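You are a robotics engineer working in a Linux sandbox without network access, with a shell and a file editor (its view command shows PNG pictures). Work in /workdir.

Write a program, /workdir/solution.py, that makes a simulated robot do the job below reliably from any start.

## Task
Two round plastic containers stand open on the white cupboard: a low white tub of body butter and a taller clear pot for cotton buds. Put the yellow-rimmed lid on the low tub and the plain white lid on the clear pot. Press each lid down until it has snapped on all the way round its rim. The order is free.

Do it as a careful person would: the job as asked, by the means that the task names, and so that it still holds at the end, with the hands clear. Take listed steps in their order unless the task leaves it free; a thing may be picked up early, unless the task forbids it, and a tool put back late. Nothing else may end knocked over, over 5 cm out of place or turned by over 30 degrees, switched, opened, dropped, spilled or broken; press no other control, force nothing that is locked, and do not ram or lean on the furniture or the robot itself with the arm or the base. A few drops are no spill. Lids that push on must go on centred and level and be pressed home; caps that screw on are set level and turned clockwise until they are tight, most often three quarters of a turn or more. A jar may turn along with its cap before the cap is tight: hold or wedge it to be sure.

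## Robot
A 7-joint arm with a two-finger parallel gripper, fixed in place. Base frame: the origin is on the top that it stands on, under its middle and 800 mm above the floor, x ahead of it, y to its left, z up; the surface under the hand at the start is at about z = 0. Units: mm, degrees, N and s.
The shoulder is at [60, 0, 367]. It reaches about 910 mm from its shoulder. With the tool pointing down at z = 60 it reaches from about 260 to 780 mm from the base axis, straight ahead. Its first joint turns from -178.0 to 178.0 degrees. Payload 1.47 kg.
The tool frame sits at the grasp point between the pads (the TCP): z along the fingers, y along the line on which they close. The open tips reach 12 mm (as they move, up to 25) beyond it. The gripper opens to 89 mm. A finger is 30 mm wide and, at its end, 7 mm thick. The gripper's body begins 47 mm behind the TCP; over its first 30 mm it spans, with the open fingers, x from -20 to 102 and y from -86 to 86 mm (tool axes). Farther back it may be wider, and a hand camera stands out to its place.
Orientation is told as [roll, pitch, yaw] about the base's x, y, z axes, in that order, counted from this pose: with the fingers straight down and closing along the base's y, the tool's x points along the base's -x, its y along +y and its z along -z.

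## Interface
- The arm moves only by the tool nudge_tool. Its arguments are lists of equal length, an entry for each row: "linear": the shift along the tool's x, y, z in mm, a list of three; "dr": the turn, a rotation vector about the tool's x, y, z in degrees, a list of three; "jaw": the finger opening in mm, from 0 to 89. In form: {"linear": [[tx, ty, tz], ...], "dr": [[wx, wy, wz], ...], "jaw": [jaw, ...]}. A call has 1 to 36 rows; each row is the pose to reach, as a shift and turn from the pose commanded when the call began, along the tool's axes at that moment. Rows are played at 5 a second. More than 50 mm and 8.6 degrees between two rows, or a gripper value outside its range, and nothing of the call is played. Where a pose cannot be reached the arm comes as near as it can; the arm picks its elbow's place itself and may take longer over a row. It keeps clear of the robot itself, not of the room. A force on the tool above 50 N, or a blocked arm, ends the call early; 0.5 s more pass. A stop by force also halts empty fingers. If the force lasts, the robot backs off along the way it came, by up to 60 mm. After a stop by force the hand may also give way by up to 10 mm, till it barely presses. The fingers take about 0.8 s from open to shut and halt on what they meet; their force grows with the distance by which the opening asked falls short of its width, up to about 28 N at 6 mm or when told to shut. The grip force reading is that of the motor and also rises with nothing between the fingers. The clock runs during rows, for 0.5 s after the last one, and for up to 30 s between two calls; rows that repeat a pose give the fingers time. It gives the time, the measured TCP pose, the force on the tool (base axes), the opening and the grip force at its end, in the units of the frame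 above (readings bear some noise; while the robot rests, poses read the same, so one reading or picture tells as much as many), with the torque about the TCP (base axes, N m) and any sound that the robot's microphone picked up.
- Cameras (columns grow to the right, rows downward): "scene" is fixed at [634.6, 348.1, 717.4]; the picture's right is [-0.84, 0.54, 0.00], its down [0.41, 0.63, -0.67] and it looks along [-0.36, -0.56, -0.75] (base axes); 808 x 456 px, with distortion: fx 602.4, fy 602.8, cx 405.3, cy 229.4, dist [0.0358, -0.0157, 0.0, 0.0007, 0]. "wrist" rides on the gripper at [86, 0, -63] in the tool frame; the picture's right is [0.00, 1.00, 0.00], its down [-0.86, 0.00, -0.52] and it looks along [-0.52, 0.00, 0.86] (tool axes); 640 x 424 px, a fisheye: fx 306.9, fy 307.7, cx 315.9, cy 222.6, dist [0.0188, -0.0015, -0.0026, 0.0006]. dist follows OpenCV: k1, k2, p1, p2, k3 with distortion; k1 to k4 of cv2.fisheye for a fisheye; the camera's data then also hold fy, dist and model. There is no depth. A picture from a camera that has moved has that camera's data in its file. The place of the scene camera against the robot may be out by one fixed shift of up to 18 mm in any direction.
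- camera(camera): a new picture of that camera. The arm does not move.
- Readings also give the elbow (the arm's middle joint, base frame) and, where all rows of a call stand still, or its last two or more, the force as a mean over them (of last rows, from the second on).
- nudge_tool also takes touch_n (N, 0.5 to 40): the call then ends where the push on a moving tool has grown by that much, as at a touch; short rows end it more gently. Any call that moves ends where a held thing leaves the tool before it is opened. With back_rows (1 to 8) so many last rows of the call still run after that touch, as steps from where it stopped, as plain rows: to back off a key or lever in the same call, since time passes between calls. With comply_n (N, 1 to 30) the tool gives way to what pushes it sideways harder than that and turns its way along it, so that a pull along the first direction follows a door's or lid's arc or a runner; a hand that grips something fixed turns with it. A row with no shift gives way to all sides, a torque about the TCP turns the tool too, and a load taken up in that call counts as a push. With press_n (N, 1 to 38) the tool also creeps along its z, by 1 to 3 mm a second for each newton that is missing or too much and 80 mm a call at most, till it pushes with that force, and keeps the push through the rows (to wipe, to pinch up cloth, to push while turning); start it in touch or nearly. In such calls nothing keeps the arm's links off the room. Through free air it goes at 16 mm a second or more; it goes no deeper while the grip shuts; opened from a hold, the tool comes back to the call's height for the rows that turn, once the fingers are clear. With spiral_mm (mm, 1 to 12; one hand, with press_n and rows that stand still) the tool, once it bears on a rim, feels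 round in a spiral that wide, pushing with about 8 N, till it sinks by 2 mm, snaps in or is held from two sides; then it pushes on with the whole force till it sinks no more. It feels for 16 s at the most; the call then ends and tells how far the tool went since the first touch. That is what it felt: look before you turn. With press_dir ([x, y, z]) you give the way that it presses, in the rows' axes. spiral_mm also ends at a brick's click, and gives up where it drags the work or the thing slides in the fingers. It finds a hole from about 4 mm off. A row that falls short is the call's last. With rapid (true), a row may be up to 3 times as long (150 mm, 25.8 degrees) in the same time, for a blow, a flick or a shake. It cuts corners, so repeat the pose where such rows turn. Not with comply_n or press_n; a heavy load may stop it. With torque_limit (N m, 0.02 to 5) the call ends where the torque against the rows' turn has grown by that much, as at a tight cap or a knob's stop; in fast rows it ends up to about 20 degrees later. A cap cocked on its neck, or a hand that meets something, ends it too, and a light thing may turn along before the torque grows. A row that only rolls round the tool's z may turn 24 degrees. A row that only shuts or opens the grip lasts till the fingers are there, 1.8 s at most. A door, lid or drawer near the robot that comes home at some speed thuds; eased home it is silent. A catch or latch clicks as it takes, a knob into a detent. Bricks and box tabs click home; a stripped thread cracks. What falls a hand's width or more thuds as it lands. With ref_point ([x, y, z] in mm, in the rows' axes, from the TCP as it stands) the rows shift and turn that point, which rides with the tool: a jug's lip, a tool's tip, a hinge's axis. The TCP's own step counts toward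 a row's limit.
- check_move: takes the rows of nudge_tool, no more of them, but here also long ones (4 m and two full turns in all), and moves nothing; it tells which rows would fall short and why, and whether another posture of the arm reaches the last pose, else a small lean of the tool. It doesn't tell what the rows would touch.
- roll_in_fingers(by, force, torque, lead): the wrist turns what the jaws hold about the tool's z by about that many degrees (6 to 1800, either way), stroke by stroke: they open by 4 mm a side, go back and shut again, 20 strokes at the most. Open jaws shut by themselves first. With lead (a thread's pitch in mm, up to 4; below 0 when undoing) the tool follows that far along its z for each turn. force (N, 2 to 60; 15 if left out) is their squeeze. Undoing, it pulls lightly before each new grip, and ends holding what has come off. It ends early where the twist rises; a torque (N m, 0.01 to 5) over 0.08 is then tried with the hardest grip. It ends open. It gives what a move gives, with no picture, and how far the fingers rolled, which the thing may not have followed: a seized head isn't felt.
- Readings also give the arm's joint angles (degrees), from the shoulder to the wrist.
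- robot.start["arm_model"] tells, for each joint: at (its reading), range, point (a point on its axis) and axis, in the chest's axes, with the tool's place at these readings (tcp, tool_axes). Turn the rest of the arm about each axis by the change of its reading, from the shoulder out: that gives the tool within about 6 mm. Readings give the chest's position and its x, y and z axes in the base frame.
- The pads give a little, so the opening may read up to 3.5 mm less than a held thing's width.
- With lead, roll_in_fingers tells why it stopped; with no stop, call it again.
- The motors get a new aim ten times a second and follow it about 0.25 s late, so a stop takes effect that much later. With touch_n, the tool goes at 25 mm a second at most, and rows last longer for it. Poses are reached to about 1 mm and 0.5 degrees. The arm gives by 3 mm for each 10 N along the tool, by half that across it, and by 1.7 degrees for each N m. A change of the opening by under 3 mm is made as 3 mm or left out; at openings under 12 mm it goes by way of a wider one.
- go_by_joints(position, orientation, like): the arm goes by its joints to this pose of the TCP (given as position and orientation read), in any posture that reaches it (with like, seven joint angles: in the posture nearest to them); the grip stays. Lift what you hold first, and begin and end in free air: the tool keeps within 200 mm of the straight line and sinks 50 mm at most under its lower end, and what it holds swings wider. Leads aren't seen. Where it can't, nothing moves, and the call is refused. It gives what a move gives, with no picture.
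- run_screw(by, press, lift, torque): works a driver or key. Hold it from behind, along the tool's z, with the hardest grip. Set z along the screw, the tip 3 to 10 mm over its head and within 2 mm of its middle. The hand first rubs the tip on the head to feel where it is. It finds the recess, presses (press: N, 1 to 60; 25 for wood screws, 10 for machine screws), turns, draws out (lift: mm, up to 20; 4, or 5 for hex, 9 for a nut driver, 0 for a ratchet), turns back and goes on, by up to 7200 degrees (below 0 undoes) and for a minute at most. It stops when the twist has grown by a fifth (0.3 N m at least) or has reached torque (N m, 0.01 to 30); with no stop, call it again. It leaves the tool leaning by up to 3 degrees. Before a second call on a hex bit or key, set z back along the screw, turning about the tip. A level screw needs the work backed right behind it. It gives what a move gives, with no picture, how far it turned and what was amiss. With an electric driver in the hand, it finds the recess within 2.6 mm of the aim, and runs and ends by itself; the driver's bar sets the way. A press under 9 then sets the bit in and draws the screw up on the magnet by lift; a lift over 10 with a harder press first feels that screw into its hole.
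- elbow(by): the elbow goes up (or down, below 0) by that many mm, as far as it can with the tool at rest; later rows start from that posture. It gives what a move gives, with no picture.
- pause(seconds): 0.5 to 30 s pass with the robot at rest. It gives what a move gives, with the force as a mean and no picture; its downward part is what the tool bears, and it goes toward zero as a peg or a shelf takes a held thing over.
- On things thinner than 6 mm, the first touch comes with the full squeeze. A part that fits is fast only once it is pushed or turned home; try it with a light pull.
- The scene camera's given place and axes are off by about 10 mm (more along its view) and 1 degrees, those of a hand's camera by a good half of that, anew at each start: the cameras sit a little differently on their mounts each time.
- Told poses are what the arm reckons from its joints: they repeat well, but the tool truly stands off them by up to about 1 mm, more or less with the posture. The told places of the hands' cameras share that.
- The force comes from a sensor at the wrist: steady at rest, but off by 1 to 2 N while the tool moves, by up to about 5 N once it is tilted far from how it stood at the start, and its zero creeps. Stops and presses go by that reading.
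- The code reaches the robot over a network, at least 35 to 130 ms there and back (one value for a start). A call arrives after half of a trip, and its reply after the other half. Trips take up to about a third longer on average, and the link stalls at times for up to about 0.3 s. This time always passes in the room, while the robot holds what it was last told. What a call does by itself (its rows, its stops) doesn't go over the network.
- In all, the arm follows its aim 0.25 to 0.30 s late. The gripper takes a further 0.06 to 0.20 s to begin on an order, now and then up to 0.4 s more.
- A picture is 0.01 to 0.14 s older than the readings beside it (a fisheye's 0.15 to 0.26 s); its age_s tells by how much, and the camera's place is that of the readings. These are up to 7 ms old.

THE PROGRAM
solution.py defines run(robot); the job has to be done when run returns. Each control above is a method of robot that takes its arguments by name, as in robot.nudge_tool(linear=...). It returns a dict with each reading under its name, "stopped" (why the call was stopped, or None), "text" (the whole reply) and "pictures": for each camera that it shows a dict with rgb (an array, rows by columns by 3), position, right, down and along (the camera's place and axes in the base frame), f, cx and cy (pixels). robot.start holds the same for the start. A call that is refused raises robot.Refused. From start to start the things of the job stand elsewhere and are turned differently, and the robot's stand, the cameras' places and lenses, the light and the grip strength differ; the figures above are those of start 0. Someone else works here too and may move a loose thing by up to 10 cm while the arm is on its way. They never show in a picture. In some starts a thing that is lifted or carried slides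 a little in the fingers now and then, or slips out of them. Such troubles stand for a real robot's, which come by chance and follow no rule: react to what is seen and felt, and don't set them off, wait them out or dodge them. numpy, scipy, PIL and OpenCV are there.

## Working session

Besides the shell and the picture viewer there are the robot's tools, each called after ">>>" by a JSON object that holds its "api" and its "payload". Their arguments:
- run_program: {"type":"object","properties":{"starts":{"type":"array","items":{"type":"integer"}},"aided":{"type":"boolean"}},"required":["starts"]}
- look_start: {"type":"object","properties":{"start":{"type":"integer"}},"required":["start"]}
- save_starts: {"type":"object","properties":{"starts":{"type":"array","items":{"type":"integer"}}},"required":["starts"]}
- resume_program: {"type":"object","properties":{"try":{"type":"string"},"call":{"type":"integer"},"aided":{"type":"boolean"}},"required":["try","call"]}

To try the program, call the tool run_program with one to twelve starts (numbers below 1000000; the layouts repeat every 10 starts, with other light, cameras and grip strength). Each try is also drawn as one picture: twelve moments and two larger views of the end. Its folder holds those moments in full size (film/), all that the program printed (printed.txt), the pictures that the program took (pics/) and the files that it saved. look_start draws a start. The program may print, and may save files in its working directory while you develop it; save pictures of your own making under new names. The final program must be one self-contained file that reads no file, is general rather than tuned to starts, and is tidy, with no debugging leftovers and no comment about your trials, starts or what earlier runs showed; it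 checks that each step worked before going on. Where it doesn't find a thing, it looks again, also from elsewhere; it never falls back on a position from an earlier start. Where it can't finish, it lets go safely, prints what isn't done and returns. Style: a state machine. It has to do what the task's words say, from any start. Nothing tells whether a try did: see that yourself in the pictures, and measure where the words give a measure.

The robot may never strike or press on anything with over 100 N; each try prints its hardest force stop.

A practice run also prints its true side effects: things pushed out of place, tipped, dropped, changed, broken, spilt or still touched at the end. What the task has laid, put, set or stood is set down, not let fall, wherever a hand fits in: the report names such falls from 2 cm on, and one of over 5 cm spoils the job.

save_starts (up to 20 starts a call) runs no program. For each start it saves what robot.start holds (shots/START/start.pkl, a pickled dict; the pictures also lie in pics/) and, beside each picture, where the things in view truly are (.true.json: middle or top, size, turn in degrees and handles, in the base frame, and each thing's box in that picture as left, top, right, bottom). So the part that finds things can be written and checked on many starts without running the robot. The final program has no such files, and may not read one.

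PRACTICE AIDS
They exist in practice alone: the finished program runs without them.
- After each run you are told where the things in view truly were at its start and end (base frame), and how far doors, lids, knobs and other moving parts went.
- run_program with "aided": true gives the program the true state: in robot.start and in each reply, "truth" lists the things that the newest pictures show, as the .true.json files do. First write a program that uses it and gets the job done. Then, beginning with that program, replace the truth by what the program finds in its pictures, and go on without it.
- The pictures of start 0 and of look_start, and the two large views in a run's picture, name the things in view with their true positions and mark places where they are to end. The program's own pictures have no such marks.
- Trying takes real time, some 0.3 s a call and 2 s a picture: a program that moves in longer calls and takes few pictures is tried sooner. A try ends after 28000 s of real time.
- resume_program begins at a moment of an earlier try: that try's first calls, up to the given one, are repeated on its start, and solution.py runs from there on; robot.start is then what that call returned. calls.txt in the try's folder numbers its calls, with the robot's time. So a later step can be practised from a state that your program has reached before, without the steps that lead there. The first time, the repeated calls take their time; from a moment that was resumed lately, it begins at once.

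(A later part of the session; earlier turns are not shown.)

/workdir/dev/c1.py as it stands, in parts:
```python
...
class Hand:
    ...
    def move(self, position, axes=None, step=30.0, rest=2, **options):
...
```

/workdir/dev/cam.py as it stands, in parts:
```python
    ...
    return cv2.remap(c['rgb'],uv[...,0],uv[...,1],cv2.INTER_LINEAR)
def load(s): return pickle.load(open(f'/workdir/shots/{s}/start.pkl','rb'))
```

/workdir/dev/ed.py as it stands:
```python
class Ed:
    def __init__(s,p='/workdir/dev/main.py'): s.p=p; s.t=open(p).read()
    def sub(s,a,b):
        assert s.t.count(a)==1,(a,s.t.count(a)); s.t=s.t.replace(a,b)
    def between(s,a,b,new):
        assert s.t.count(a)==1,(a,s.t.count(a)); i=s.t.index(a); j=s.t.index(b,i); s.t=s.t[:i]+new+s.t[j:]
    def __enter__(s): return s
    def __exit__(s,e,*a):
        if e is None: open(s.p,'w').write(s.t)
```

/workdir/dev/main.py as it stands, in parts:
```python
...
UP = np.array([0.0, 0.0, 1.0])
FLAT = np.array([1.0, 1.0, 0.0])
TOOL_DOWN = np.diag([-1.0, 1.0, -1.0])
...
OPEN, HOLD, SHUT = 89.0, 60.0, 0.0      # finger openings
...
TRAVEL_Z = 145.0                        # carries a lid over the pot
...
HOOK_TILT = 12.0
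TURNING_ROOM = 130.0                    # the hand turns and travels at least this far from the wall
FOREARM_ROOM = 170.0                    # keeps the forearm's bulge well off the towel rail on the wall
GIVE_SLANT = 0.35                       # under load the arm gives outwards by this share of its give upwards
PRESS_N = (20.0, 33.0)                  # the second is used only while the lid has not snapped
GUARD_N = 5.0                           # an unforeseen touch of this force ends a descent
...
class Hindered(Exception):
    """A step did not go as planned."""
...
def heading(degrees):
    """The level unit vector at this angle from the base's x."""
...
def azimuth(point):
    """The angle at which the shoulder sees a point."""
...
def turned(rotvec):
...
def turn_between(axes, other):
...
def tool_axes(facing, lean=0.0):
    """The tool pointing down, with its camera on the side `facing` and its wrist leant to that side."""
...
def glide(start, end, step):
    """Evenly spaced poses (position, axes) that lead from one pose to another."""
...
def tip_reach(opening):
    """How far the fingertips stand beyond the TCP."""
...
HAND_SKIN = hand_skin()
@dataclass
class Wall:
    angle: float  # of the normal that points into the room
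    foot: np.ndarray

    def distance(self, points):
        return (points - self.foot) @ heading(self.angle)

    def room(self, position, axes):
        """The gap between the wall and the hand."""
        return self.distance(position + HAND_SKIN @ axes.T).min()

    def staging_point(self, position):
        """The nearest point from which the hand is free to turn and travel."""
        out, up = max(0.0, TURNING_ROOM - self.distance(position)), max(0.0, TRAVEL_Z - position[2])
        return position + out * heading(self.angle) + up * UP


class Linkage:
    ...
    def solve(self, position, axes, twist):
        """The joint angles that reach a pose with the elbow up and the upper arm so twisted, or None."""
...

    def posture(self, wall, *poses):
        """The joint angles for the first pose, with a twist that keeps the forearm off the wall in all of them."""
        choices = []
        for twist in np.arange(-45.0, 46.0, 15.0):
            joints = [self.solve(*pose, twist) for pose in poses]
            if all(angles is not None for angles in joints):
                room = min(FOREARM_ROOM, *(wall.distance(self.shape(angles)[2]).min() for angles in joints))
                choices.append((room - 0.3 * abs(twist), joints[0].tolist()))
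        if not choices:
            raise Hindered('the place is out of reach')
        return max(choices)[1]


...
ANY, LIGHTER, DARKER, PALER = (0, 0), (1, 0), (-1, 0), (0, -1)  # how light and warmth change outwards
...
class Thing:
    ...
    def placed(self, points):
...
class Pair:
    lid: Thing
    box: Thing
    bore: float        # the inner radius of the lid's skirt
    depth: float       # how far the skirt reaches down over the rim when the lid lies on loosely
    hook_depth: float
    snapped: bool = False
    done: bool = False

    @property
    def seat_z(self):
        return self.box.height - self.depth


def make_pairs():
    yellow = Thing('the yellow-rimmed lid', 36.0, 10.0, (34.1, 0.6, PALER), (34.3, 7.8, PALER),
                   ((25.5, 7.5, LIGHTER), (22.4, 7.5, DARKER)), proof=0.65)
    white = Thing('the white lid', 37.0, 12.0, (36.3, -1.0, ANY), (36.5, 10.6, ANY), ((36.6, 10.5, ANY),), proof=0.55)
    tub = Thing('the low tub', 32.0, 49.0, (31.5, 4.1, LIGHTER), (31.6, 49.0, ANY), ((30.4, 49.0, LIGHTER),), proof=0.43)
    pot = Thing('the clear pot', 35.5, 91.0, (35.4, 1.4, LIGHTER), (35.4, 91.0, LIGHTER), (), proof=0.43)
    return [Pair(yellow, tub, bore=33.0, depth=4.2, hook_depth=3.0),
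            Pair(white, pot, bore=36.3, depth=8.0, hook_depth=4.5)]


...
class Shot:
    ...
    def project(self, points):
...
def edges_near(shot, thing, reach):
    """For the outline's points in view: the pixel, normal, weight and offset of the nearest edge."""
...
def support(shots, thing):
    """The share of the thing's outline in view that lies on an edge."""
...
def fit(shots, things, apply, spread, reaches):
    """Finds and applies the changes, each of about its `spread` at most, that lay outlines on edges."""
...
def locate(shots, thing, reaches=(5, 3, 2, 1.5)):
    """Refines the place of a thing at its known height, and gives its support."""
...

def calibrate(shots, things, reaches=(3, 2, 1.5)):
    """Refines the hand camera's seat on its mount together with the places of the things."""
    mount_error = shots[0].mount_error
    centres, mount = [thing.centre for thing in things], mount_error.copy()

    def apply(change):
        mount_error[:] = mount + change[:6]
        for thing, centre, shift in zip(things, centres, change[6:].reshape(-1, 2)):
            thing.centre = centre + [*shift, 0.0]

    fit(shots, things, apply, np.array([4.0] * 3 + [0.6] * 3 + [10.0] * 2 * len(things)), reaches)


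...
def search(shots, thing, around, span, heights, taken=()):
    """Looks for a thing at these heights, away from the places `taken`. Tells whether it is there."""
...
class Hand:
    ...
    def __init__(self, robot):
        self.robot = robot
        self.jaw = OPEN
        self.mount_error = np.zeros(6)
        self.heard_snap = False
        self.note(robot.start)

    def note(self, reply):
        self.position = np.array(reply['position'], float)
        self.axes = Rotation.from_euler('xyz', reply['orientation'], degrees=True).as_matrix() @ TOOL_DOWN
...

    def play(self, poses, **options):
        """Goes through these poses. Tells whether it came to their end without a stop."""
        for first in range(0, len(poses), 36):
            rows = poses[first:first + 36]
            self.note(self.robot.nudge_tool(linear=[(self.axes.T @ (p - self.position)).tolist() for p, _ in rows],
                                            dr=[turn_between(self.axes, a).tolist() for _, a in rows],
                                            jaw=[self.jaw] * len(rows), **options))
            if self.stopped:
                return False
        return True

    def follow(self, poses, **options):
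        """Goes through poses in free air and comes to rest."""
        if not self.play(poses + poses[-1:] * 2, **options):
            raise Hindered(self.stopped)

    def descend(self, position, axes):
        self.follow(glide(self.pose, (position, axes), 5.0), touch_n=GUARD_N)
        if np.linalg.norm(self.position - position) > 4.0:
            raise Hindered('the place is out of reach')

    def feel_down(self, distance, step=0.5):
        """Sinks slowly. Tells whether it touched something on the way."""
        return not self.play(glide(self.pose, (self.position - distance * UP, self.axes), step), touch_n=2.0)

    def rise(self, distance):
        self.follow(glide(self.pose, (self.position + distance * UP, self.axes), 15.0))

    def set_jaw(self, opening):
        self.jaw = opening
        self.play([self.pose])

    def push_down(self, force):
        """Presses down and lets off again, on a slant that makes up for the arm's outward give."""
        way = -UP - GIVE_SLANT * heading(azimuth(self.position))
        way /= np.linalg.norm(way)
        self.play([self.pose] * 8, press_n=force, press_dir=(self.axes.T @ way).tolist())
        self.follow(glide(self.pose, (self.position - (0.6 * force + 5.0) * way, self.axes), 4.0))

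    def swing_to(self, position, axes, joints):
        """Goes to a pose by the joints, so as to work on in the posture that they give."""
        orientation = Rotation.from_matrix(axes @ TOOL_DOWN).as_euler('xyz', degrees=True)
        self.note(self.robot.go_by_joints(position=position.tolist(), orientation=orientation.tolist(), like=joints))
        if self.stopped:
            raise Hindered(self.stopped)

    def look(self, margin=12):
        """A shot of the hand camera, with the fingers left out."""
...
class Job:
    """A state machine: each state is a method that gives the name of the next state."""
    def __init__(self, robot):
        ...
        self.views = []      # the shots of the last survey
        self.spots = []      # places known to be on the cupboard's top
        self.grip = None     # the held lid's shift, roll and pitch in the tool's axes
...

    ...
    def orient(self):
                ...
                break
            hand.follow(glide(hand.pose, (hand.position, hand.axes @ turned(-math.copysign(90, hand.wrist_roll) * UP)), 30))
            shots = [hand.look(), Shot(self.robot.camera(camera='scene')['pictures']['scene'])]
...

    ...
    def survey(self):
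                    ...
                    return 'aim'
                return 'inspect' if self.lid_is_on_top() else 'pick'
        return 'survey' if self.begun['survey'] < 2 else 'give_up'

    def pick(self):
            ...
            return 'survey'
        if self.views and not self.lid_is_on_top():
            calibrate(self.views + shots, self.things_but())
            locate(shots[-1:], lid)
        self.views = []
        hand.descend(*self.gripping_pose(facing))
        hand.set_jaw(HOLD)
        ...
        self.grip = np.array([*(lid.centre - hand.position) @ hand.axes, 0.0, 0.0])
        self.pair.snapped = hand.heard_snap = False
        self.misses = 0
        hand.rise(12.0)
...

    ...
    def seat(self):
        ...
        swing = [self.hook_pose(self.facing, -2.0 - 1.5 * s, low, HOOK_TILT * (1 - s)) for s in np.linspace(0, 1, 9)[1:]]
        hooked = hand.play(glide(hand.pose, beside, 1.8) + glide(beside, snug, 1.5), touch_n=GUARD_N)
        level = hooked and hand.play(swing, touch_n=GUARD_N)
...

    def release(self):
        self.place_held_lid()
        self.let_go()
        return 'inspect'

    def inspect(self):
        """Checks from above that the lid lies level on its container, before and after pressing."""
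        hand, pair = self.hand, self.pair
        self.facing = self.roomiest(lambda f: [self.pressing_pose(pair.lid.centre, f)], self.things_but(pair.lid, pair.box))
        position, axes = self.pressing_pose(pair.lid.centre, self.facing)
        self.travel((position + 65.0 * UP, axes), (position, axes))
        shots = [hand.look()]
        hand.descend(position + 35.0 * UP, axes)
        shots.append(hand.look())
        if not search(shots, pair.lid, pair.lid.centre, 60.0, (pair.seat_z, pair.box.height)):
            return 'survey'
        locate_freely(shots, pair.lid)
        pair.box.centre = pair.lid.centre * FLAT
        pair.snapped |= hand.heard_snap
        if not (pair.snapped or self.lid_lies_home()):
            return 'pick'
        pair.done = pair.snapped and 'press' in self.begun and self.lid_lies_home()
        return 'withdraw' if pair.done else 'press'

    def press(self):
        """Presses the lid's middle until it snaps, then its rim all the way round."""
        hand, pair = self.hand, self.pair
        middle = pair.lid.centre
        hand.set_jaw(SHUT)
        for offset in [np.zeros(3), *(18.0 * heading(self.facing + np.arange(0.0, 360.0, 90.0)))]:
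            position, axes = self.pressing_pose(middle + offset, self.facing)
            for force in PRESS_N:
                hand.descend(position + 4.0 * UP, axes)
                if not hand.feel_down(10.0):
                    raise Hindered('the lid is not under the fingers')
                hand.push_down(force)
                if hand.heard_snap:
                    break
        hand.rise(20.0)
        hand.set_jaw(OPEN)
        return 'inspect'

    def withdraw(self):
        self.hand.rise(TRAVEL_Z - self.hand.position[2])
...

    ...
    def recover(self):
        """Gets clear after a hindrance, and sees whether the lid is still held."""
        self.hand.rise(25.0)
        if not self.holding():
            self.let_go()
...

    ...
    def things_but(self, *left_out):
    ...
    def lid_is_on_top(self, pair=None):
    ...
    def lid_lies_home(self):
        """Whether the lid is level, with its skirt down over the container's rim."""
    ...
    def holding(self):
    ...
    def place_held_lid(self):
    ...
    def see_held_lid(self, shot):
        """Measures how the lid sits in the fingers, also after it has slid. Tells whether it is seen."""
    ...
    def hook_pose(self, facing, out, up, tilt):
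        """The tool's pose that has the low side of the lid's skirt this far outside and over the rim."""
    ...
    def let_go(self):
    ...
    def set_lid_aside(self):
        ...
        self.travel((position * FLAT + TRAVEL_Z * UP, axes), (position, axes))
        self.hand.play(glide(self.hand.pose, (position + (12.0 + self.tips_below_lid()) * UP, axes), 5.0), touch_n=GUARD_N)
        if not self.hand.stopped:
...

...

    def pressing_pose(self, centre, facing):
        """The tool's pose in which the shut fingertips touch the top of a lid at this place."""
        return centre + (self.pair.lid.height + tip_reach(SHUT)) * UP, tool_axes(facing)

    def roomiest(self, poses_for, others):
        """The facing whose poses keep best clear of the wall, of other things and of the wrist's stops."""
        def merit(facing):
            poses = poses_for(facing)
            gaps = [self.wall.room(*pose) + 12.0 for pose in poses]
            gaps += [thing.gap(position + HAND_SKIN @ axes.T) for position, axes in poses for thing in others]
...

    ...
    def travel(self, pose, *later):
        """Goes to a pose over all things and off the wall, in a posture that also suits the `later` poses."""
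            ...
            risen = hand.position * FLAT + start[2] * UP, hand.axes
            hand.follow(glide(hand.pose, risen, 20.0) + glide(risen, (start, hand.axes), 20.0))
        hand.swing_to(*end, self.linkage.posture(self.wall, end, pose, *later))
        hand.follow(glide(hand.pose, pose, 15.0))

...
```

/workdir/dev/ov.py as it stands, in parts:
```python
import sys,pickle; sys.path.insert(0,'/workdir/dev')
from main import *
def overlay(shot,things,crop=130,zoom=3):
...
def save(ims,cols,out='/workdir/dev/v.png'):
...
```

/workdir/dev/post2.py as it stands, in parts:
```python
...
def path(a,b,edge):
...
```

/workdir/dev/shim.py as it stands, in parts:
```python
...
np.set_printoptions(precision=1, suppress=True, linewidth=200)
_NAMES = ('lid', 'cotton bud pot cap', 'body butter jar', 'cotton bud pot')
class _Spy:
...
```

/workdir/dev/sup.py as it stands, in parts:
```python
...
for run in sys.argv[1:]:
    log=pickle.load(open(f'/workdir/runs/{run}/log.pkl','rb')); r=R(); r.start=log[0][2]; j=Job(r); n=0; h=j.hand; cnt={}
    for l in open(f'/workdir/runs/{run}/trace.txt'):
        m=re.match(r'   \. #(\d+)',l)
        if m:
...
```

```bash
cd /workdir; cat > dev/replay.py <<'E'
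import sys,pickle,re; sys.path.insert(0,'/workdir/dev')
from main import *
from ov import overlay,save
np.set_printoptions(precision=1,suppress=True,linewidth=170)
class R:
    Refused=KeyError
    def camera(s,camera): return s.r
def replay(run,first_cal_only=True):
    """yields (job, n, state, line) for each trace line that is not a call"""
    log=pickle.load(open(f'/workdir/runs/{run}/log.pkl','rb')); r=R(); r.start=log[0][2]; j=Job(r); n=0; h=j.hand; state=''; j.truth={}; cal=0; j.log=log
    for l in open(f'/workdir/runs/{run}/trace.txt'):
        m=re.match(r'   \. #(\d+)',l)
        if m:
            n=int(m.group(1))
            if log[n][0]=='camera':
                r.r=log[n][2]
                for t in r.r.get('truth') or []:
                    if isinstance(t,dict): j.truth[t['name']]=t
            else: h.note(log[n][2])
        elif l.startswith('STATE'): state=l.split()[1]
        elif l.startswith('   calibrate'):
            cal+=1
            if cal<=3 or not first_cal_only: h.mount_error[:]=eval(l[12:])
        yield j,n,state,l
E
cat > dev/w1.py <<'E'
from replay import *
ims=[]
for run,want in (('018_start17','pick'),('018_start3','pick'),('018_start2','inspect')):
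    k=0
    for j,n,state,l in replay(run):
        if state==want and 'camera' in l and n>70 and k<2:
            k+=1; t=j.pairs[1].lid; c=np.array(j.truth['cotton bud pot cap']['centre']); t.centre=c*FLAT+(0 if want=='pick' else 83)*UP
            s=j.hand.look(); print(run,n,locate([s],t),t.centre,c); ims.append(overlay(s,[t],crop=125,zoom=2))
save([ims[i] for i in (0,2,4,1,3,5)],3)
E
cd dev; python3 w1.py
```

```text
018_start17 84 0.8394900067627953 [450.6   0.8   0. ] [450.   0.   6.]
018_start17 86 0.5275488355202502 [451.    0.7   0. ] [450.   0.   6.]
018_start3 83 0.8307570010773024 [450.8   0.4   0. ] [450.   0.   6.]
018_start3 85 0.6299738301749135 [450.4   0.1   0. ] [450.   0.   6.]
018_start2 104 0.8282738946957099 [545.  -10.6  83. ] [546. -11.  89.]
018_start2 106 0.8227333301663114 [545.4 -10.7  83. ] [546. -11.  89.]
```

View /workdir/dev/v.png

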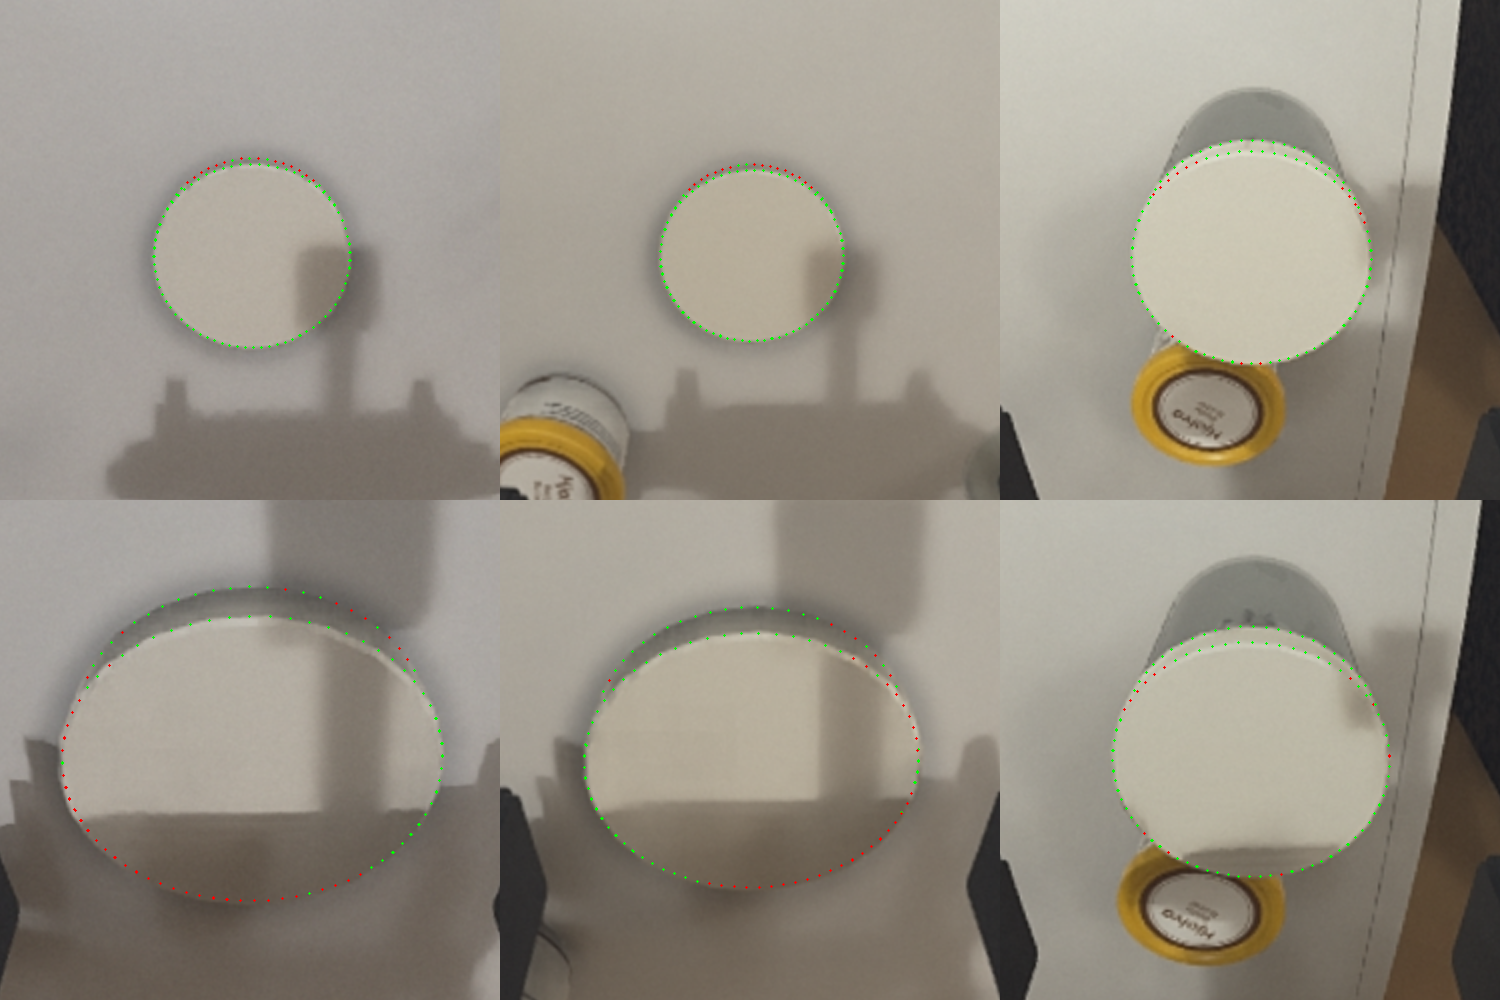

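```bash
cd /workdir; cat > dev/w2.py <<'E'
from replay import *
data=[]
for run in ['017_start7']+['018_start%d'%s for s in (2,3,5,6,8,9,10,4,14,17)]:
    gz=None; white=False; picks=0; pressed=False
    for j,n,state,l in replay(run):
        if 'locate white lid' in l: white=True
        if white and 'set_jaw' in l and state=='pick': gz=j.hand.position[2]; picks+=1
        if white and state=='press': pressed=True
        if not white or 'camera' not in l or picks>1: continue
        c=np.array(j.truth['cotton bud pot cap']['centre'],float); t=copy.copy(j.pairs[1].lid); t.axes=np.eye(3)
        if state=='pick' and picks==0: t.centre=c*FLAT; s=j.hand.look()
        elif state=='inspect' and not pressed: t.centre=c*FLAT+83*UP; s=j.hand.look()
        elif state in('aim','seat'):
            if abs(j.hand.position[2]-gz+6-c[2])>1.0 or j.hand.axes[2,2]>-0.9995: continue
            t.centre=j.hand.position+j.hand.axes@[0,0,gz]; t.axes=j.hand.axes@TOOL_DOWN; s=j.hand.look(margin=1)
        else: continue
        s.mount_error=s.mount_error.copy(); locate([s],t); data.append((state,s,t))
print(len(data))
x=np.array([36.3,-1,36.5,10.6,36.6,10.5])
def setx(t,x): t.foot=(*x[:2],ANY); t.shoulder=(*x[2:4],ANY); t.rings=((*x[4:],ANY),)
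def report():
    for st in('pick','aim','seat','inspect'):
        D=[d for d in data if d[0]==st]; dz=[]
        for _,s,t in D:
            u=copy.copy(t); c=t.centre
            def ap(ch): u.centre=c+ch
            dz.append(fit([s],[u],ap,np.full(3,6.),(3,2,1.5))[2])
        print(st,len(D),'sup %.2f min %.2f'%(np.mean([support([s],t) for _,s,t in D]),min(support([s],t) for _,s,t in D)),'dz %.2f sd %.2f'%(np.mean(dz),np.std(dz)))
report()
for it in range(5):
    M=[]
    for st,s,t in data:
        pts,pix,n,w,off=edges_near(s,t,3 if it<2 else 2)
        k=np.argmin([np.hypot(np.hypot(*pts.T[:2])-x[2*i],pts[:,2]-x[2*i+1]) for i in range(3)],0)
        M.append((s,t,pts*FLAT/np.hypot(*pts.T[:2])[:,None],k,pix,n,w))
    def f(y):
        return np.concatenate([((s.project(t.placed(d*y[2*k][:,None]+y[2*k+1][:,None]*UP))-pix)*n).sum(1)*w for s,t,d,k,pix,n,w in M])
    x=least_squares(f,x,loss='cauchy',f_scale=0.6).x; x[4]+=1e-3; print(x.round(2).tolist())
    for st,s,t in data: setx(t,x); locate([s],t,(2,1.5))
report()
E
cd dev; python3 w2.py
```

```text
59
pick 11 sup 0.74 min 0.53 dz 1.13 sd 0.25
aim 19 sup 0.71 min 0.44 dz 1.14 sd 0.36
seat 7 sup 0.71 min 0.45 dz 1.18 sd 0.41
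inspect 22 sup 0.80 min 0.67 dz 1.00 sd 0.29
[36.74, -0.15, 36.41, 11.29, 36.83, 10.83]
[36.83, 0.08, 36.47, 11.28, 36.86, 10.87]
[36.84, 0.12, 36.48, 11.27, 36.86, 10.88]
[36.84, 0.13, 36.48, 11.28, 36.86, 10.88]
[36.84, 0.13, 36.48, 11.28, 36.86, 10.88]
pick 11 sup 0.84 min 0.80 dz 0.11 sd 0.25
aim 19 sup 0.82 min 0.63 dz 0.02 sd 0.34
seat 7 sup 0.86 min 0.78 dz 0.22 sd 0.40
inspect 22 sup 0.81 min 0.69 dz -0.31 sd 0.31
```

```bash
cd /workdir; cat > dev/heights.py <<'E'
import sys,pickle,glob,numpy as np
for run in sorted(glob.glob(f'/workdir/runs/{sys.argv[1]}_*')):
    log=pickle.load(open(run+'/log.pkl','rb')); out=[]
    for n,kw,r,who in log:
        if who.startswith('feel_down<seat'): out.append('\n     seat %.1f'%r['position'][2])
        if who.startswith('feel_down<press'): out.append('%.1f'%r['position'][2]+('*' if r.get('heard') else ''))
        if 'press_n' in kw: out.append('(%.1f %.0fN%s)'%(r['position'][2],r['wrist_force'][2],' snap' if r.get('heard') else ''))
    print(run[-7:],' '.join(out))
E
python3 dev/heights.py 018
```

```text
start10 
     seat 65.5 78.7 (77.0 23N snap) 77.6 (77.0 17N) 77.5 (77.6 -0N) 77.7 (77.1 24N) 77.7 (77.0 22N) 
     seat 96.9 119.6 (118.1 23N snap) 118.4 (117.7 22N) 118.3 (117.4 23N) 118.6 (117.9 22N) 118.3 (117.8 23N)
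start14 
     seat 65.0 78.6 (77.0 23N snap) 77.4 (76.9 22N) 77.6 (76.8 23N) 77.6 (76.7 23N) 77.5 (77.0 22N) 
     seat 96.5 119.0 (117.3 22N snap) 117.8 (117.1 20N) 117.9 (117.1 20N) 117.8 (117.1 22N) 117.7 (117.4 24N)
start17 
     seat 65.0 78.3 (76.7 22N snap) 77.1 (76.5 23N) 77.1 (76.6 21N) 81.8 (76.6 24N) 77.4 (76.9 21N) 
     seat 98.8 118.8 (117.3 22N snap) 117.8 (117.1 22N) 117.6 (117.3 24N) 117.8 (117.0 22N) 117.6 (117.0 23N)
_start2 
     seat 64.3 78.5 (77.0 22N snap) 77.2 (76.7 22N) 77.3 (76.7 23N) 77.3 (76.6 23N) 77.2 (76.8 21N) 
     seat 103.0 
     seat 101.5 118.9 (117.1 22N snap) 117.8 (116.9 23N) 117.9 (117.2 22N) 117.8 (117.2 22N) 117.8 (117.3 23N)
_start3 
     seat 64.6 78.6 (76.9 22N snap) 77.6 (76.7 23N) 77.2 (76.7 24N) 77.5 (76.7 22N) 77.4 (76.8 22N) 
     seat 102.9 119.1 (117.1 22N snap) 117.7 (117.2 22N) 117.8 (117.0 23N) 117.8 (117.2 22N) 117.9 (117.2 22N)
_start4 
     seat 65.0 78.2 (76.5 21N snap) 77.0 (76.5 21N) 76.9 (76.4 22N) 77.1 (76.3 22N) 77.1 (76.7 22N) 
     seat 97.9 118.9 (117.2 22N snap) 117.8 (117.1 22N) 117.7 (117.2 23N) 117.7 (117.1 22N) 117.5 (117.0 23N)
_start5 
     seat 64.4 79.2 (77.4 23N snap) 77.7 (77.3 22N) 77.8 (77.3 22N) 77.9 (77.5 23N) 78.1 (77.4 22N) 
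     seat 103.2 119.6 (117.7 21N snap) 118.1 (117.6 24N) 118.3 (117.8 24N) 118.5 (117.7 22N) 118.1 (117.6 23N)
_start6 
     seat 65.1 78.2 (76.7 22N snap) 77.4 (76.7 23N) 77.2 (76.7 21N) 77.2 (76.6 22N) 77.2 (76.7 23N) 
     seat 102.7 118.9 (117.4 22N snap) 117.6 (117.1 22N) 117.7 (117.1 22N) 117.7 (117.0 23N) 117.8 (117.3 22N)
_start8 
     seat 64.9 78.5 (76.8 23N snap) 77.3 (76.7 25N) 77.4 (76.6 23N) 77.2 (76.6 24N) 77.2 (76.6 22N) 
     seat 102.9 118.9 (117.1 22N snap) 117.7 (117.2 22N) 118.0 (117.0 23N) 117.8 (117.2 22N) 117.7 (117.2 22N)
_start9 
     seat 64.5 78.0 (76.4 23N snap) 76.7 (76.3 23N) 76.7 (76.2 22N) 76.8 (76.3 22N) 76.8 (76.3 21N) 
     seat 102.3 118.6 (116.5 22N snap) 117.4 (116.7 23N) 117.5 (116.7 22N) 117.3 (116.6 22N) 117.3 (116.7 22N)
```

```bash
cd /workdir; python3 - <<'E'
import pickle
log=pickle.load(open('runs/018_start10/log.pkl','rb'))
for i,(n,kw,r,who) in enumerate(log):
    if 'press_n' in kw and abs(r['wrist_force'][2])<5:
        for j in (i-1,i,i+1): print(j,log[j][3],log[j][2]['text'].replace('\n',' | ')[:700],'\n')
log=pickle.load(open('runs/018_start17/log.pkl','rb'))
for i,(n,kw,r,who) in enumerate(log):
    if who.startswith('feel_down<press') and abs(r['position'][2]-81.8)<.1:
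        for j in (i-1,i,i+1): print(j,log[j][3],log[j][2]['text'].replace('\n',' | ')[:600],'\n')
E
python3 dev/tr.py 018_start10 34 58 j | grep '^#' | cut -c1-150
```

```text
49 feel_down<press time: 88.8 | position: [269.4, -160.8, 77.5] | orientation: [-0.1, 0.3, -104.5] | wrist_force: [0.1, 0.0, 0.6] | ft_torque: [0.0, -0.01, -0.01] | width: 0.0 | grasp_force: 22.0 | joint angles: [-4.8, 4.7, -27.5, 169.0, 18.8, 7.4, -126.2] | elbow: [127.9, -30.1, 655.0] | joints allow a turn about the tool's z of: [340.0, -60.0] | chest position: [-0.1, 0.0, 367.0] | chest axes: [[1.0, 0.0, 0.0], [0.0, 1.0, 0.0], [0.0, 0.0, 1.0]] | stopped in row 15: the force on the tool changed by as much as was asked; the commanded pose now lies on the row's line, as far along as the tool got 

50 push_down<press time: 91.1 | position: [269.1, -160.6, 77.6] | orientation: [-0.2, 0.3, -104.5] | wrist_force: [0.1, 0.3, -0.1] | mean force: [-2.68, 1.98, 20.07] | ft_torque: [-0.04, 0.03, 0.0] | width: 0.0 | grasp_force: 21.0 | joint angles: [-3.9, 4.6, -28.4, 169.0, 18.6, 7.5, -126.1] | elbow: [127.9, -30.1, 655.0] | joints allow a turn about the tool's z of: [340.0, -60.0] | chest position: [-0.1, 0.0, 367.0] | chest axes: [[1.0, 0.0, 0.0], [0.0, 1.0, 0.0], [0.0, 0.0, 1.0]] 

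51 push_down<press time: 93.1 | position: [273.6, -164.7, 93.7] | orientation: [-0.1, 0.3, -104.5] | wrist_force: [0.2, 0.1, 0.0] | mean force: [0.06, 0.12, -0.07] | ft_torque: [-0.02, 0.03, 0.0] | width: 0.0 | grasp_force: 20.8 | joint angles: [-1.9, -0.7, -36.2, 168.9, -1.1, 11.9, -112.6] | elbow: [97.0, -31.9, 660.9] | joints allow a turn about the tool's z of: [280.0, -60.0] | chest position: [-0.1, 0.0, 367.0] | chest axes: [[1.0, 0.0, 0.0], [0.0, 1.0, 0.0], [0.0, 0.0, 1.0]] 

52 descend<press time: 99.3 | position: [586.2, -245.2, 83.2] | orientation: [0.0, -0.3, -91.7] | wrist_force: [-0.6, 2.5, 0.6] | mean force: [-0.91, 2.27, 0.52] | ft_torque: [-0.23, -0.09, 0.03] | width: 0.0 | grasp_force: 20.9 | joint angles: [4.1, 47.8, -33.4, 99.1, 35.5, 43.9, -135.1] | elbow: [308.1, -10.9, 531.0] | joints allow a turn about the tool's z of: [320.0, -90.0] | chest position: [0.2, 0.0, 367.1] | chest axes: [[1.0, 0.0, 0.0], [0.0, 1.0, 0.0], [0.0, 0.0, 1.0]] 

53 feel_down<press time: 101.2 | position: [585.7, -245.5, 81.8] | orientation: [0.0, -0.7, -91.7] | wrist_force: [-0.1, 1.9, -0.8] | ft_torque: [-0.11, 0.0, 0.04] | width: 0.0 | grasp_force: 20.8 | joint angles: [4.3, 47.9, -33.5, 99.3, 35.3, 43.5, -135.1] | elbow: [307.9, -10.2, 530.8] | joints allow a turn about the tool's z of: [320.0, -90.0] | chest position: [0.2, 0.0, 367.1] | chest axes: [[1.0, 0.0, 0.0], [0.0, 1.0, 0.0], [0.0, 0.0, 1.0]] | stopped in row 6: the force on the tool changed by as much as was asked; the commanded pose now lies on the row's line, as far along as the tool got 

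54 push_down<press time: 103.4 | position: [585.0, -245.3, 76.6] | orientation: [0.6, -0.5, -91.4] | wrist_force: [-2.0, 4.6, 23.7] | mean force: [-1.63, 3.54, 16.27] | ft_torque: [-0.01, 0.22, 0.16] | width: 0.0 | grasp_force: 20.8 | joint angles: [3.5, 48.0, -32.4, 99.8, 35.9, 42.2, -136.0] | elbow: [309.1, -13.1, 530.1] | joints allow a turn about the tool's z of: [320.0, -90.0] | chest position: [0.1, 0.1, 367.1] | chest axes: [[1.0, 0.0, 0.0005], [0.0, 1.0, -0.0002], [-0.0005, 0.0002, 1.0]] 

#34 swing_to  t56 [287.6,-158.0,144.6] [-0.1,-0.2,-104.5]   tw-30 rail79 J[-9,-15,-29,167,-17,27,-98] el[21,-20,661]
#35 travel    t58 [287.4,-165.9,145.5] [0.3,0.1,-104.5]   tw-31 rail77 J[-9,-15,-31,166,-16,27,-100] el[22,-21,662]
#37 descend   t60 [286.8,-165.5,114.0] [-0.2,-0.2,-104.5]   tw-33 rail67 J[-5,-5,-33,167,-10,18,-103] el[72,-30,663]
#39 set_jaw   t63 [286.9,-165.5,114.0] [-0.1,-0.2,-104.5]   tw-33 rail67 J[-5,-5,-33,167,-10,18,-103] el[72,-30,663]
#40 descend   t65 [286.8,-165.8,83.3] [0.1,0.3,-104.5]   tw-28 rail62 J[-4,4,-28,166,15,9,-122] el[129,-29,655]
#41 feel_down t68 [288.1,-165.9,78.7] [0.2,0.2,-104.5] STOP row 13: the force on the tool changed by as much   tw-25 rai J[-5,6,-25,165,20,8,-126] el[
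#42 push_down t71 [288.2,-165.8,77.0] [0.3,0.2,-104.5]  snap tw-24 rail60 J[-6,7,-23,165,22,8,-127] el[141,-29,651]
#43 push_down t73 [289.8,-167.6,87.5] [-0.2,0.3,-104.5]   tw-30 rail63 J[-2,4,-30,165,11,11,-119] el[123,-29,655]
#44 descend   t75 [292.1,-147.4,84.4] [0.1,-0.1,-104.5]   tw-29 rail68 J[0,3,-29,167,10,9,-115] el[124,-26,657]
#45 feel_down t78 [291.7,-147.7,77.6] [0.2,-0.1,-104.5] STOP row 16: the force on the tool changed by as much   tw-24 ra J[-2,5,-24,167,18,7,-120] el[
#46 push_down t81 [294.1,-148.6,77.0] [0.7,-0.1,-104.4]   tw-22 rail67 J[-4,6,-22,167,21,6,-122] el[139,-25,653]
#47 push_down t83 [295.5,-149.7,88.5] [0.2,-0.1,-104.5]   tw-31 rail68 J[0,2,-31,167,7,10,-112] el[119,-25,658]
#48 descend   t85 [269.3,-160.7,83.9] [-0.1,0.3,-104.5]   tw-32 rail61 J[-2,2,-32,169,8,8,-119] el[114,-31,658]
#49 feel_down t89 [269.4,-160.8,77.5] [-0.1,0.3,-104.5] STOP row 15: the force on the tool changed by as much   tw-28 ra J[-4,4,-27,169,18,7,-126] el[
#50 push_down t91 [269.1,-160.6,77.6] [-0.2,0.3,-104.5]   tw-28 rail61 J[-3,4,-28,169,18,7,-126] el[127,-30,655]
#51 push_down t93 [273.6,-164.7,93.7] [-0.1,0.3,-104.5]   tw-36 rail61 J[-1,0,-36,168,-1,11,-112] el[97,-31,660]
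#52 descend   t95 [283.1,-182.3,84.0] [0.2,-0.1,-104.5]   tw-31 rail58 J[-3,5,-30,165,16,10,-126] el[132,-31,654]
#53 feel_down t99 [283.0,-182.8,77.7] [0.2,0.0,-104.5] STOP row 15: the force on the tool changed by as much   tw-26 rai J[-6,7,-26,164,23,9,-131] el[
#54 push_down t101 [283.9,-183.0,77.1] [0.5,0.1,-104.5]   tw-25 rail55 J[-8,8,-24,164,24,8,-132] el[145,-33,650]
#55 push_down t103 [286.1,-184.4,88.2] [0.2,0.0,-104.5]   tw-33 rail59 J[-2,4,-32,164,13,11,-124] el[128,-31,655]
#56 descend   t105 [304.3,-170.1,83.1] [-0.2,-0.4,-104.5]   tw-29 rail64 J[-1,7,-29,163,16,11,-121] el[143,-26,652]
#57 feel_down t109 [304.7,-170.5,77.7] [-0.2,-0.4,-104.5] STOP row 14: the force on the tool changed by as much   tw-26  J[-3,9,-25,162,20,10,-124] el
#58 push_down t111 [305.2,-170.6,77.0] [0.3,-0.2,-104.6]   tw-24 rail61 J[-4,9,-24,162,22,9,-126] el[152,-29,648]
```

```bash
cd /workdir/dev; python3 - <<'E'
from ed import Ed
with Ed() as e:
    e.sub("(36.3, -1.0, ANY), (36.5, 10.6, ANY), ((36.6, 10.5, ANY),)","(36.8, 0.0, ANY), (36.5, 11.2, ANY), ((36.9, 10.9, ANY),)")
    e.sub("hook_depth=4.5","hook_depth=5.5")
    e.sub('''    snapped: bool = False
    done: bool = False
''','''    seated: bool = False
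    snapped: bool = False
    pressed_home: bool = False
    done: bool = False
''')
    # wall
    e.sub('''class Wall:
    angle: float  # of the normal that points into the room
    foot: np.ndarray
''','''class Wall:
    """The wall, told by the back edge of the cupboard that stands just before it."""
    angle: float  # of the normal that points into the room
    edge: np.ndarray
''')
    e.sub("(points - self.foot)","(points - self.edge)")
    e.sub("return self.distance(position + HAND_SKIN @ axes.T).min()","return self.distance(position + HAND_SKIN @ axes.T).min() + WALL_GAP")
    e.sub("TURNING_ROOM = ","WALL_GAP = 15.0                         # between the cupboard and the wall\nTURNING_ROOM = ")
    e.sub("self.wall.room(*pose) + 12.0 for","self.wall.room(*pose) for")
    # twist retention
    e.between('''    def posture(self''','''            if all(angles''','''    def posture(self, wall, pose, *later):
        """The joint angles for a pose, twisted so that the forearm keeps off the wall there and in later poses."""
        choices = []
        for twist in np.arange(-45.0, 46.0, 15.0):
            # The arm undoes much of the twist by itself as it moves on.
            joints = [self.solve(*pose, twist)] + [self.solve(*other, 0.5 * twist) for other in later]
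''')
    # commanded pose
    e.sub('''        self.note(robot.start)

''','''        self.note(robot.start)
        self.goal = self.pose  # the commanded pose, from which rows are counted

''')
    e.between('''    def play(self''','''    def follow(''','''    def arrive(self, reply, goal):
        """Takes in the reply to a move. Tells whether the move came to its end without a stop."""
        self.note(reply)
        self.goal = self.pose if self.stopped or np.linalg.norm(self.position - goal[0]) > 2.0 else goal
        return not self.stopped

    def play(self, poses, **options):
        """Goes through these poses. Tells whether it came to their end without a stop."""
        for first in range(0, len(poses), 36):
            rows, (position, axes) = poses[first:first + 36], self.goal
            reply = self.robot.nudge_tool(linear=[(axes.T @ (p - position)).tolist() for p, _ in rows],
                                          dr=[turn_between(axes, a).tolist() for _, a in rows],
                                          jaw=[self.jaw] * len(rows), **options)
            if not self.arrive(reply, rows[-1]):
                return False
        return True

    def shifted(self, shift):
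        return self.goal[0] + shift, self.goal[1]

''')
    e.sub("self.follow(glide(self.pose, (position, axes), 5.0), touch_n=GUARD_N)","self.follow(glide(self.goal, (position, axes), 5.0), touch_n=GUARD_N)")
    e.sub("glide(self.pose, (self.position - distance * UP, self.axes), step)","glide(self.goal, self.shifted(-distance * UP), step)")
    e.sub("glide(self.pose, (self.position + distance * UP, self.axes), 15.0)","glide(self.goal, self.shifted(distance * UP), 15.0)")
    e.sub("self.play([self.pose])","self.play([self.goal])")
    e.between('''    def push_down(''','''    def swing_to(''','''    def push_down(self, force):
        """Presses down and lets off again, on a slant against the arm's outward give. Gives the height reached."""
        way = -UP - GIVE_SLANT * heading(azimuth(self.position))
        way /= np.linalg.norm(way)
        self.play([self.goal] * 8, press_n=force, press_dir=(self.axes.T @ way).tolist())
        height = self.position[2]
        self.follow(glide(self.goal, self.shifted(-(0.6 * force + 5.0) * way), 4.0))
        self.goal = self.pose
        return height

''')
    e.sub('''        self.note(self.robot.go_by_joints(position=position.tolist(), orientation=orientation.tolist(), like=joints))
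        if self.stopped:
''','''        reply = self.robot.go_by_joints(position=position.tolist(), orientation=orientation.tolist(), like=joints)
        if not self.arrive(reply, (position, axes)):
''')
    e.sub("hand.follow(glide(hand.pose, (hand.position, hand.axes @","hand.follow(glide(hand.goal, (hand.position, hand.axes @")
    e.sub("glide(self.hand.pose, (position + (12.0","glide(self.hand.goal, (position + (12.0")
    e.sub("hand.follow(glide(hand.pose, risen, 20.0)","hand.follow(glide(hand.goal, risen, 20.0)")
    e.sub("hand.follow(glide(hand.pose, pose, 15.0))","hand.follow(glide(hand.goal, pose, 15.0))")
    # calibration once
    e.sub('''        if self.views and not self.lid_is_on_top():
            calibrate(self.views + shots, self.things_but())
            locate(shots[-1:], lid)
        self.views = []
''','''        if not self.calibrated and not self.lid_is_on_top():
            calibrate(self.views + shots, self.things_but())
            locate(shots[-1:], lid)
        self.calibrated = True
''')
    e.sub('''        self.spots = []  ''','''        self.calibrated = False
        self.spots = []  ''')
    e.sub("self.pair.snapped = hand.heard_snap = False\n","self.pair.seated = self.pair.snapped = self.pair.pressed_home = hand.heard_snap = False\n")
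    e.sub("return 'inspect' if self.lid_is_on_top() else 'pick'","return 'inspect' if self.lid_is_on_top() and (self.pair.seated or self.pair.snapped) else 'pick'")
    e.between('''        hooked = hand.play(''','''            return 'release\'''','''        swung = hand.play(glide(hand.goal, beside, 1.8) + glide(beside, snug, 1.5) + swing, touch_n=GUARD_N)
        landed = not swung or hand.feel_down(pair.depth - pair.hook_depth + 5.0)
        if hand.heard_snap or landed and self.see_held_lid(hand.look(margin=1)) and self.lid_lies_home():
''')
    e.sub('''        self.place_held_lid()
        self.let_go()
        return 'inspect\'''','''        self.place_held_lid()
        self.let_go()
        self.pair.seated = True
        return 'inspect\'''')
    e.between('''    def inspect(self):''','''    def withdraw(self):''','''    def inspect(self):
        """Checks from above that the lid lies on its container, before and after pressing."""
        hand, pair, lid = self.hand, self.pair, self.pair.lid
        self.facing = self.roomiest(lambda f: [self.pressing_pose(lid.centre, f)], self.things_but(lid, pair.box))
        position, axes = self.pressing_pose(lid.centre, self.facing)
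        self.travel((position + 65.0 * UP, axes), (position, axes))
        shots = [hand.look()]
        hand.descend(position + 35.0 * UP, axes)
        if not search(shots + [hand.look()], lid, lid.centre, 60.0, (pair.seat_z,)):
            return 'survey'
        pair.box.centre = lid.centre * FLAT
        pair.done = pair.pressed_home
        return 'withdraw' if pair.done else 'press' if pair.seated or pair.snapped else 'pick'

    def press(self):
        """Presses the lid's middle until it snaps, then its rim all the way round, and feels whether it is level."""
        hand, pair = self.hand, self.pair
        hand.set_jaw(SHUT)
        heights = []
        for offset in [np.zeros(3), *(20.0 * heading(self.facing + np.arange(45.0, 360.0, 90.0)))]:
            position, axes = self.pressing_pose(pair.lid.centre + offset, self.facing)
            for force in PRESS_N:
                hand.descend(position + 4.0 * UP, axes)
                if not hand.feel_down(10.0):
                    raise Hindered('the lid is not under the fingers')
                height = hand.push_down(force) - position[2]
                pair.snapped |= hand.heard_snap
                if pair.snapped:
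                    break
            heights.append(height)
        hand.rise(20.0)
        hand.set_jaw(OPEN)
        pair.seated = max(heights) < 0.0
        pair.pressed_home = pair.snapped and np.ptp(heights[1:]) < 1.5
        return 'inspect'

''')
    e.sub('''        self.hand.rise(25.0)
        if not self.holding():''','''        self.pair.seated = False
        self.pair.snapped |= self.hand.heard_snap
        self.hand.rise(25.0)
        if not self.holding():''')
    e.between('''    def pressing_pose(''','''    def roomiest''','''    def pressing_pose(self, centre, facing):
        """The tool's pose in which the shut fingertips touch a lid's top here, or as near as the wall lets them."""
        position, axes = centre + (self.pair.lid.height + tip_reach(SHUT)) * UP, tool_axes(facing)
        return position + max(0.0, 7.0 - self.wall.room(position, axes)) * heading(self.wall.angle), axes

''')
E
grep -n "hand.pose\|self.pose" main.py; python3 offs.py
```

```text
493:        self.goal = self.pose  # the commanded pose, from which rows are counted
510:        self.goal = self.pose if self.stopped or np.linalg.norm(self.position - goal[0]) > 2.0 else goal
555:        self.goal = self.pose
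846:        position, axes = self.hand.pose
1_start6 True 2.2s [[-0.2, -1.1, 0.0, 0.98], [0.8, -1.6, 0.0, 0.59], [0.0, -0.9, 0.0, 0.89], [0.7, -1.9, 0.0, 0.55]]
2_start1 True 2.2s [[0.7, -0.6, 0.0, 0.94], [1.0, 0.0, 0.0, 0.59], [0.6, -0.1, 0.0, 0.88], [0.7, -0.1, 0.0, 0.81]]
_start10 True 2.2s [[-0.3, -1.9, 0.0, 0.99], [-0.4, -1.5, 0.0, 0.81], [-0.0, -1.4, 0.0, 0.88], [0.7, -2.2, 0.0, 0.64]]
_start13 True 2.3s [[0.8, -0.3, 0.0, 0.99], [0.8, -0.2, 0.0, 0.74], [0.8, 0.2, 0.0, 0.88], [2.1, -0.8, 0.0, 0.64]]
_start15 True 2.2s [[0.5, 0.7, 0.0, 0.95], [0.5, 0.3, 0.0, 0.63], [0.0, 1.1, 0.0, 0.86], [0.3, 1.0, 0.0, 0.84]]
_start17 True 2.2s [[0.8, 0.2, 0.0, 0.99], [0.8, 0.6, 0.0, 0.72], [0.9, 0.5, 0.0, 0.9], [0.7, 0.3, 0.0, 0.72]]
_start19 True 2.2s [[0.7, -1.0, 0.0, 0.98], [0.9, -0.7, 0.0, 0.76], [0.6, -0.4, 0.0, 0.88], [0.9, -0.4, 0.0, 0.86]]
_start24 True 2.1s [[-1.1, -0.7, 0.0, 0.99], [-1.1, -0.8, 0.0, 0.71], [-1.0, -0.3, 0.0, 0.88], [-1.0, -0.7, 0.0, 0.86]]
_start32 True 2.1s [[0.5, -0.5, 0.0, 0.99], [0.7, -0.1, 0.0, 0.76], [0.4, 0.0, 0.0, 0.89], [0.6, -0.2, 0.0, 0.88]]
_start38 True 2.2s [[0.7, -0.2, 0.0, 0.99], [0.8, -0.1, 0.0, 0.74], [1.0, 0.2, 0.0, 0.91], [1.3, 0.0, 0.0, 0.91]]
```

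```bash
cd /workdir; sed -i 's/20.0 \* heading(self.facing + np.arange(45.0/18.0 * heading(self.facing + np.arange(45.0/' dev/main.py; python3 - <<'E'
import pickle
P={s:pickle.load(open(f'/workdir/shots/{s}/start.pkl','rb'))['position'] for s in range(20,40)}
open('/workdir/dev/inject.py','w').write('''

# ---- development only: rehearses mishaps ----
_POS = %r
_PLAN = {20: 'midway', 21: 'high', 22: 'close', 23: 'box80', 24: 'lid60', 25: 'box12', 26: 'aside', 27: 'hook', 28: 'box80', 29: 'offside'}
_did = set()
def _mode(j):
    s = min(_POS, key=lambda s: np.linalg.norm(np.subtract(_POS[s], j.robot.start['position'])))
    return _PLAN.get(s)
def _once(j, mode):
    k = (mode, j.pair.lid.name)
    if _mode(j) != mode or k in _did: return False
    _did.add(k); print('INJECT', mode); return True
def _drop(j):
    j.hand.set_jaw(OPEN); j.hand.set_jaw(HOLD)
_aim, _seat, _pick = Job.aim, Job.seat, Job.pick
def _aim2(j):
    if _once(j, 'midway'):
        j.travel(((j.hand.position + j.pair.box.centre) / 2 * FLAT + TRAVEL_Z * UP, j.hand.axes @ turned([0, 8, 0]))); _drop(j)
    if _once(j, 'high'):
        j.travel((j.pair.box.centre + [3, 4, TRAVEL_Z], j.hand.axes)); _drop(j)
    if _once(j, 'offside'):
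        j.travel((j.pair.box.centre + [-25, 14, TRAVEL_Z], j.hand.axes)); _drop(j)
    if _once(j, 'box80'): j.pair.box.centre = j.pair.box.centre + [-50, 60, 0]
    if _once(j, 'box12'): j.pair.box.centre = j.pair.box.centre + [9, 8, 0]
    if _once(j, 'aside'): return 'put_down'
    return _aim(j)
def _seat2(j):
    if _once(j, 'close'): _drop(j)
    if _once(j, 'hook'):
        j.hand.descend(*j.hook_pose(j.facing, 3.0, 8.0, HOOK_TILT)); _drop(j)
    return _seat(j)
def _pick2(j):
    if _once(j, 'lid60'): j.pair.lid.centre = j.pair.lid.centre + [40, 45, 0]
    return _pick(j)
Job.aim, Job.seat, Job.pick = _aim2, _seat2, _pick2
'''%P)
E
cat dev/main.py dev/shim.py dev/inject.py > solution.py; python3 -c "import solution"; python3 - <<'E'
import pickle
print({s:pickle.load(open(f'/workdir/shots/{s}/start.pkl','rb'))['position'] for s in (0,10,20,30,1,21,2,22)})
E
```

```text
{0: [382.0, -16.1, 377.6], 10: [477.5, 239.4, 278.4], 20: [452.4, -97.5, 274.4], 30: [462.6, 20.6, 301.1], 1: [429.9, 304.5, 371.6], 21: [487.7, 217.2, 275.9], 2: [545.5, -62.3, 277.9], 22: [391.0, -13.2, 361.8]}
```

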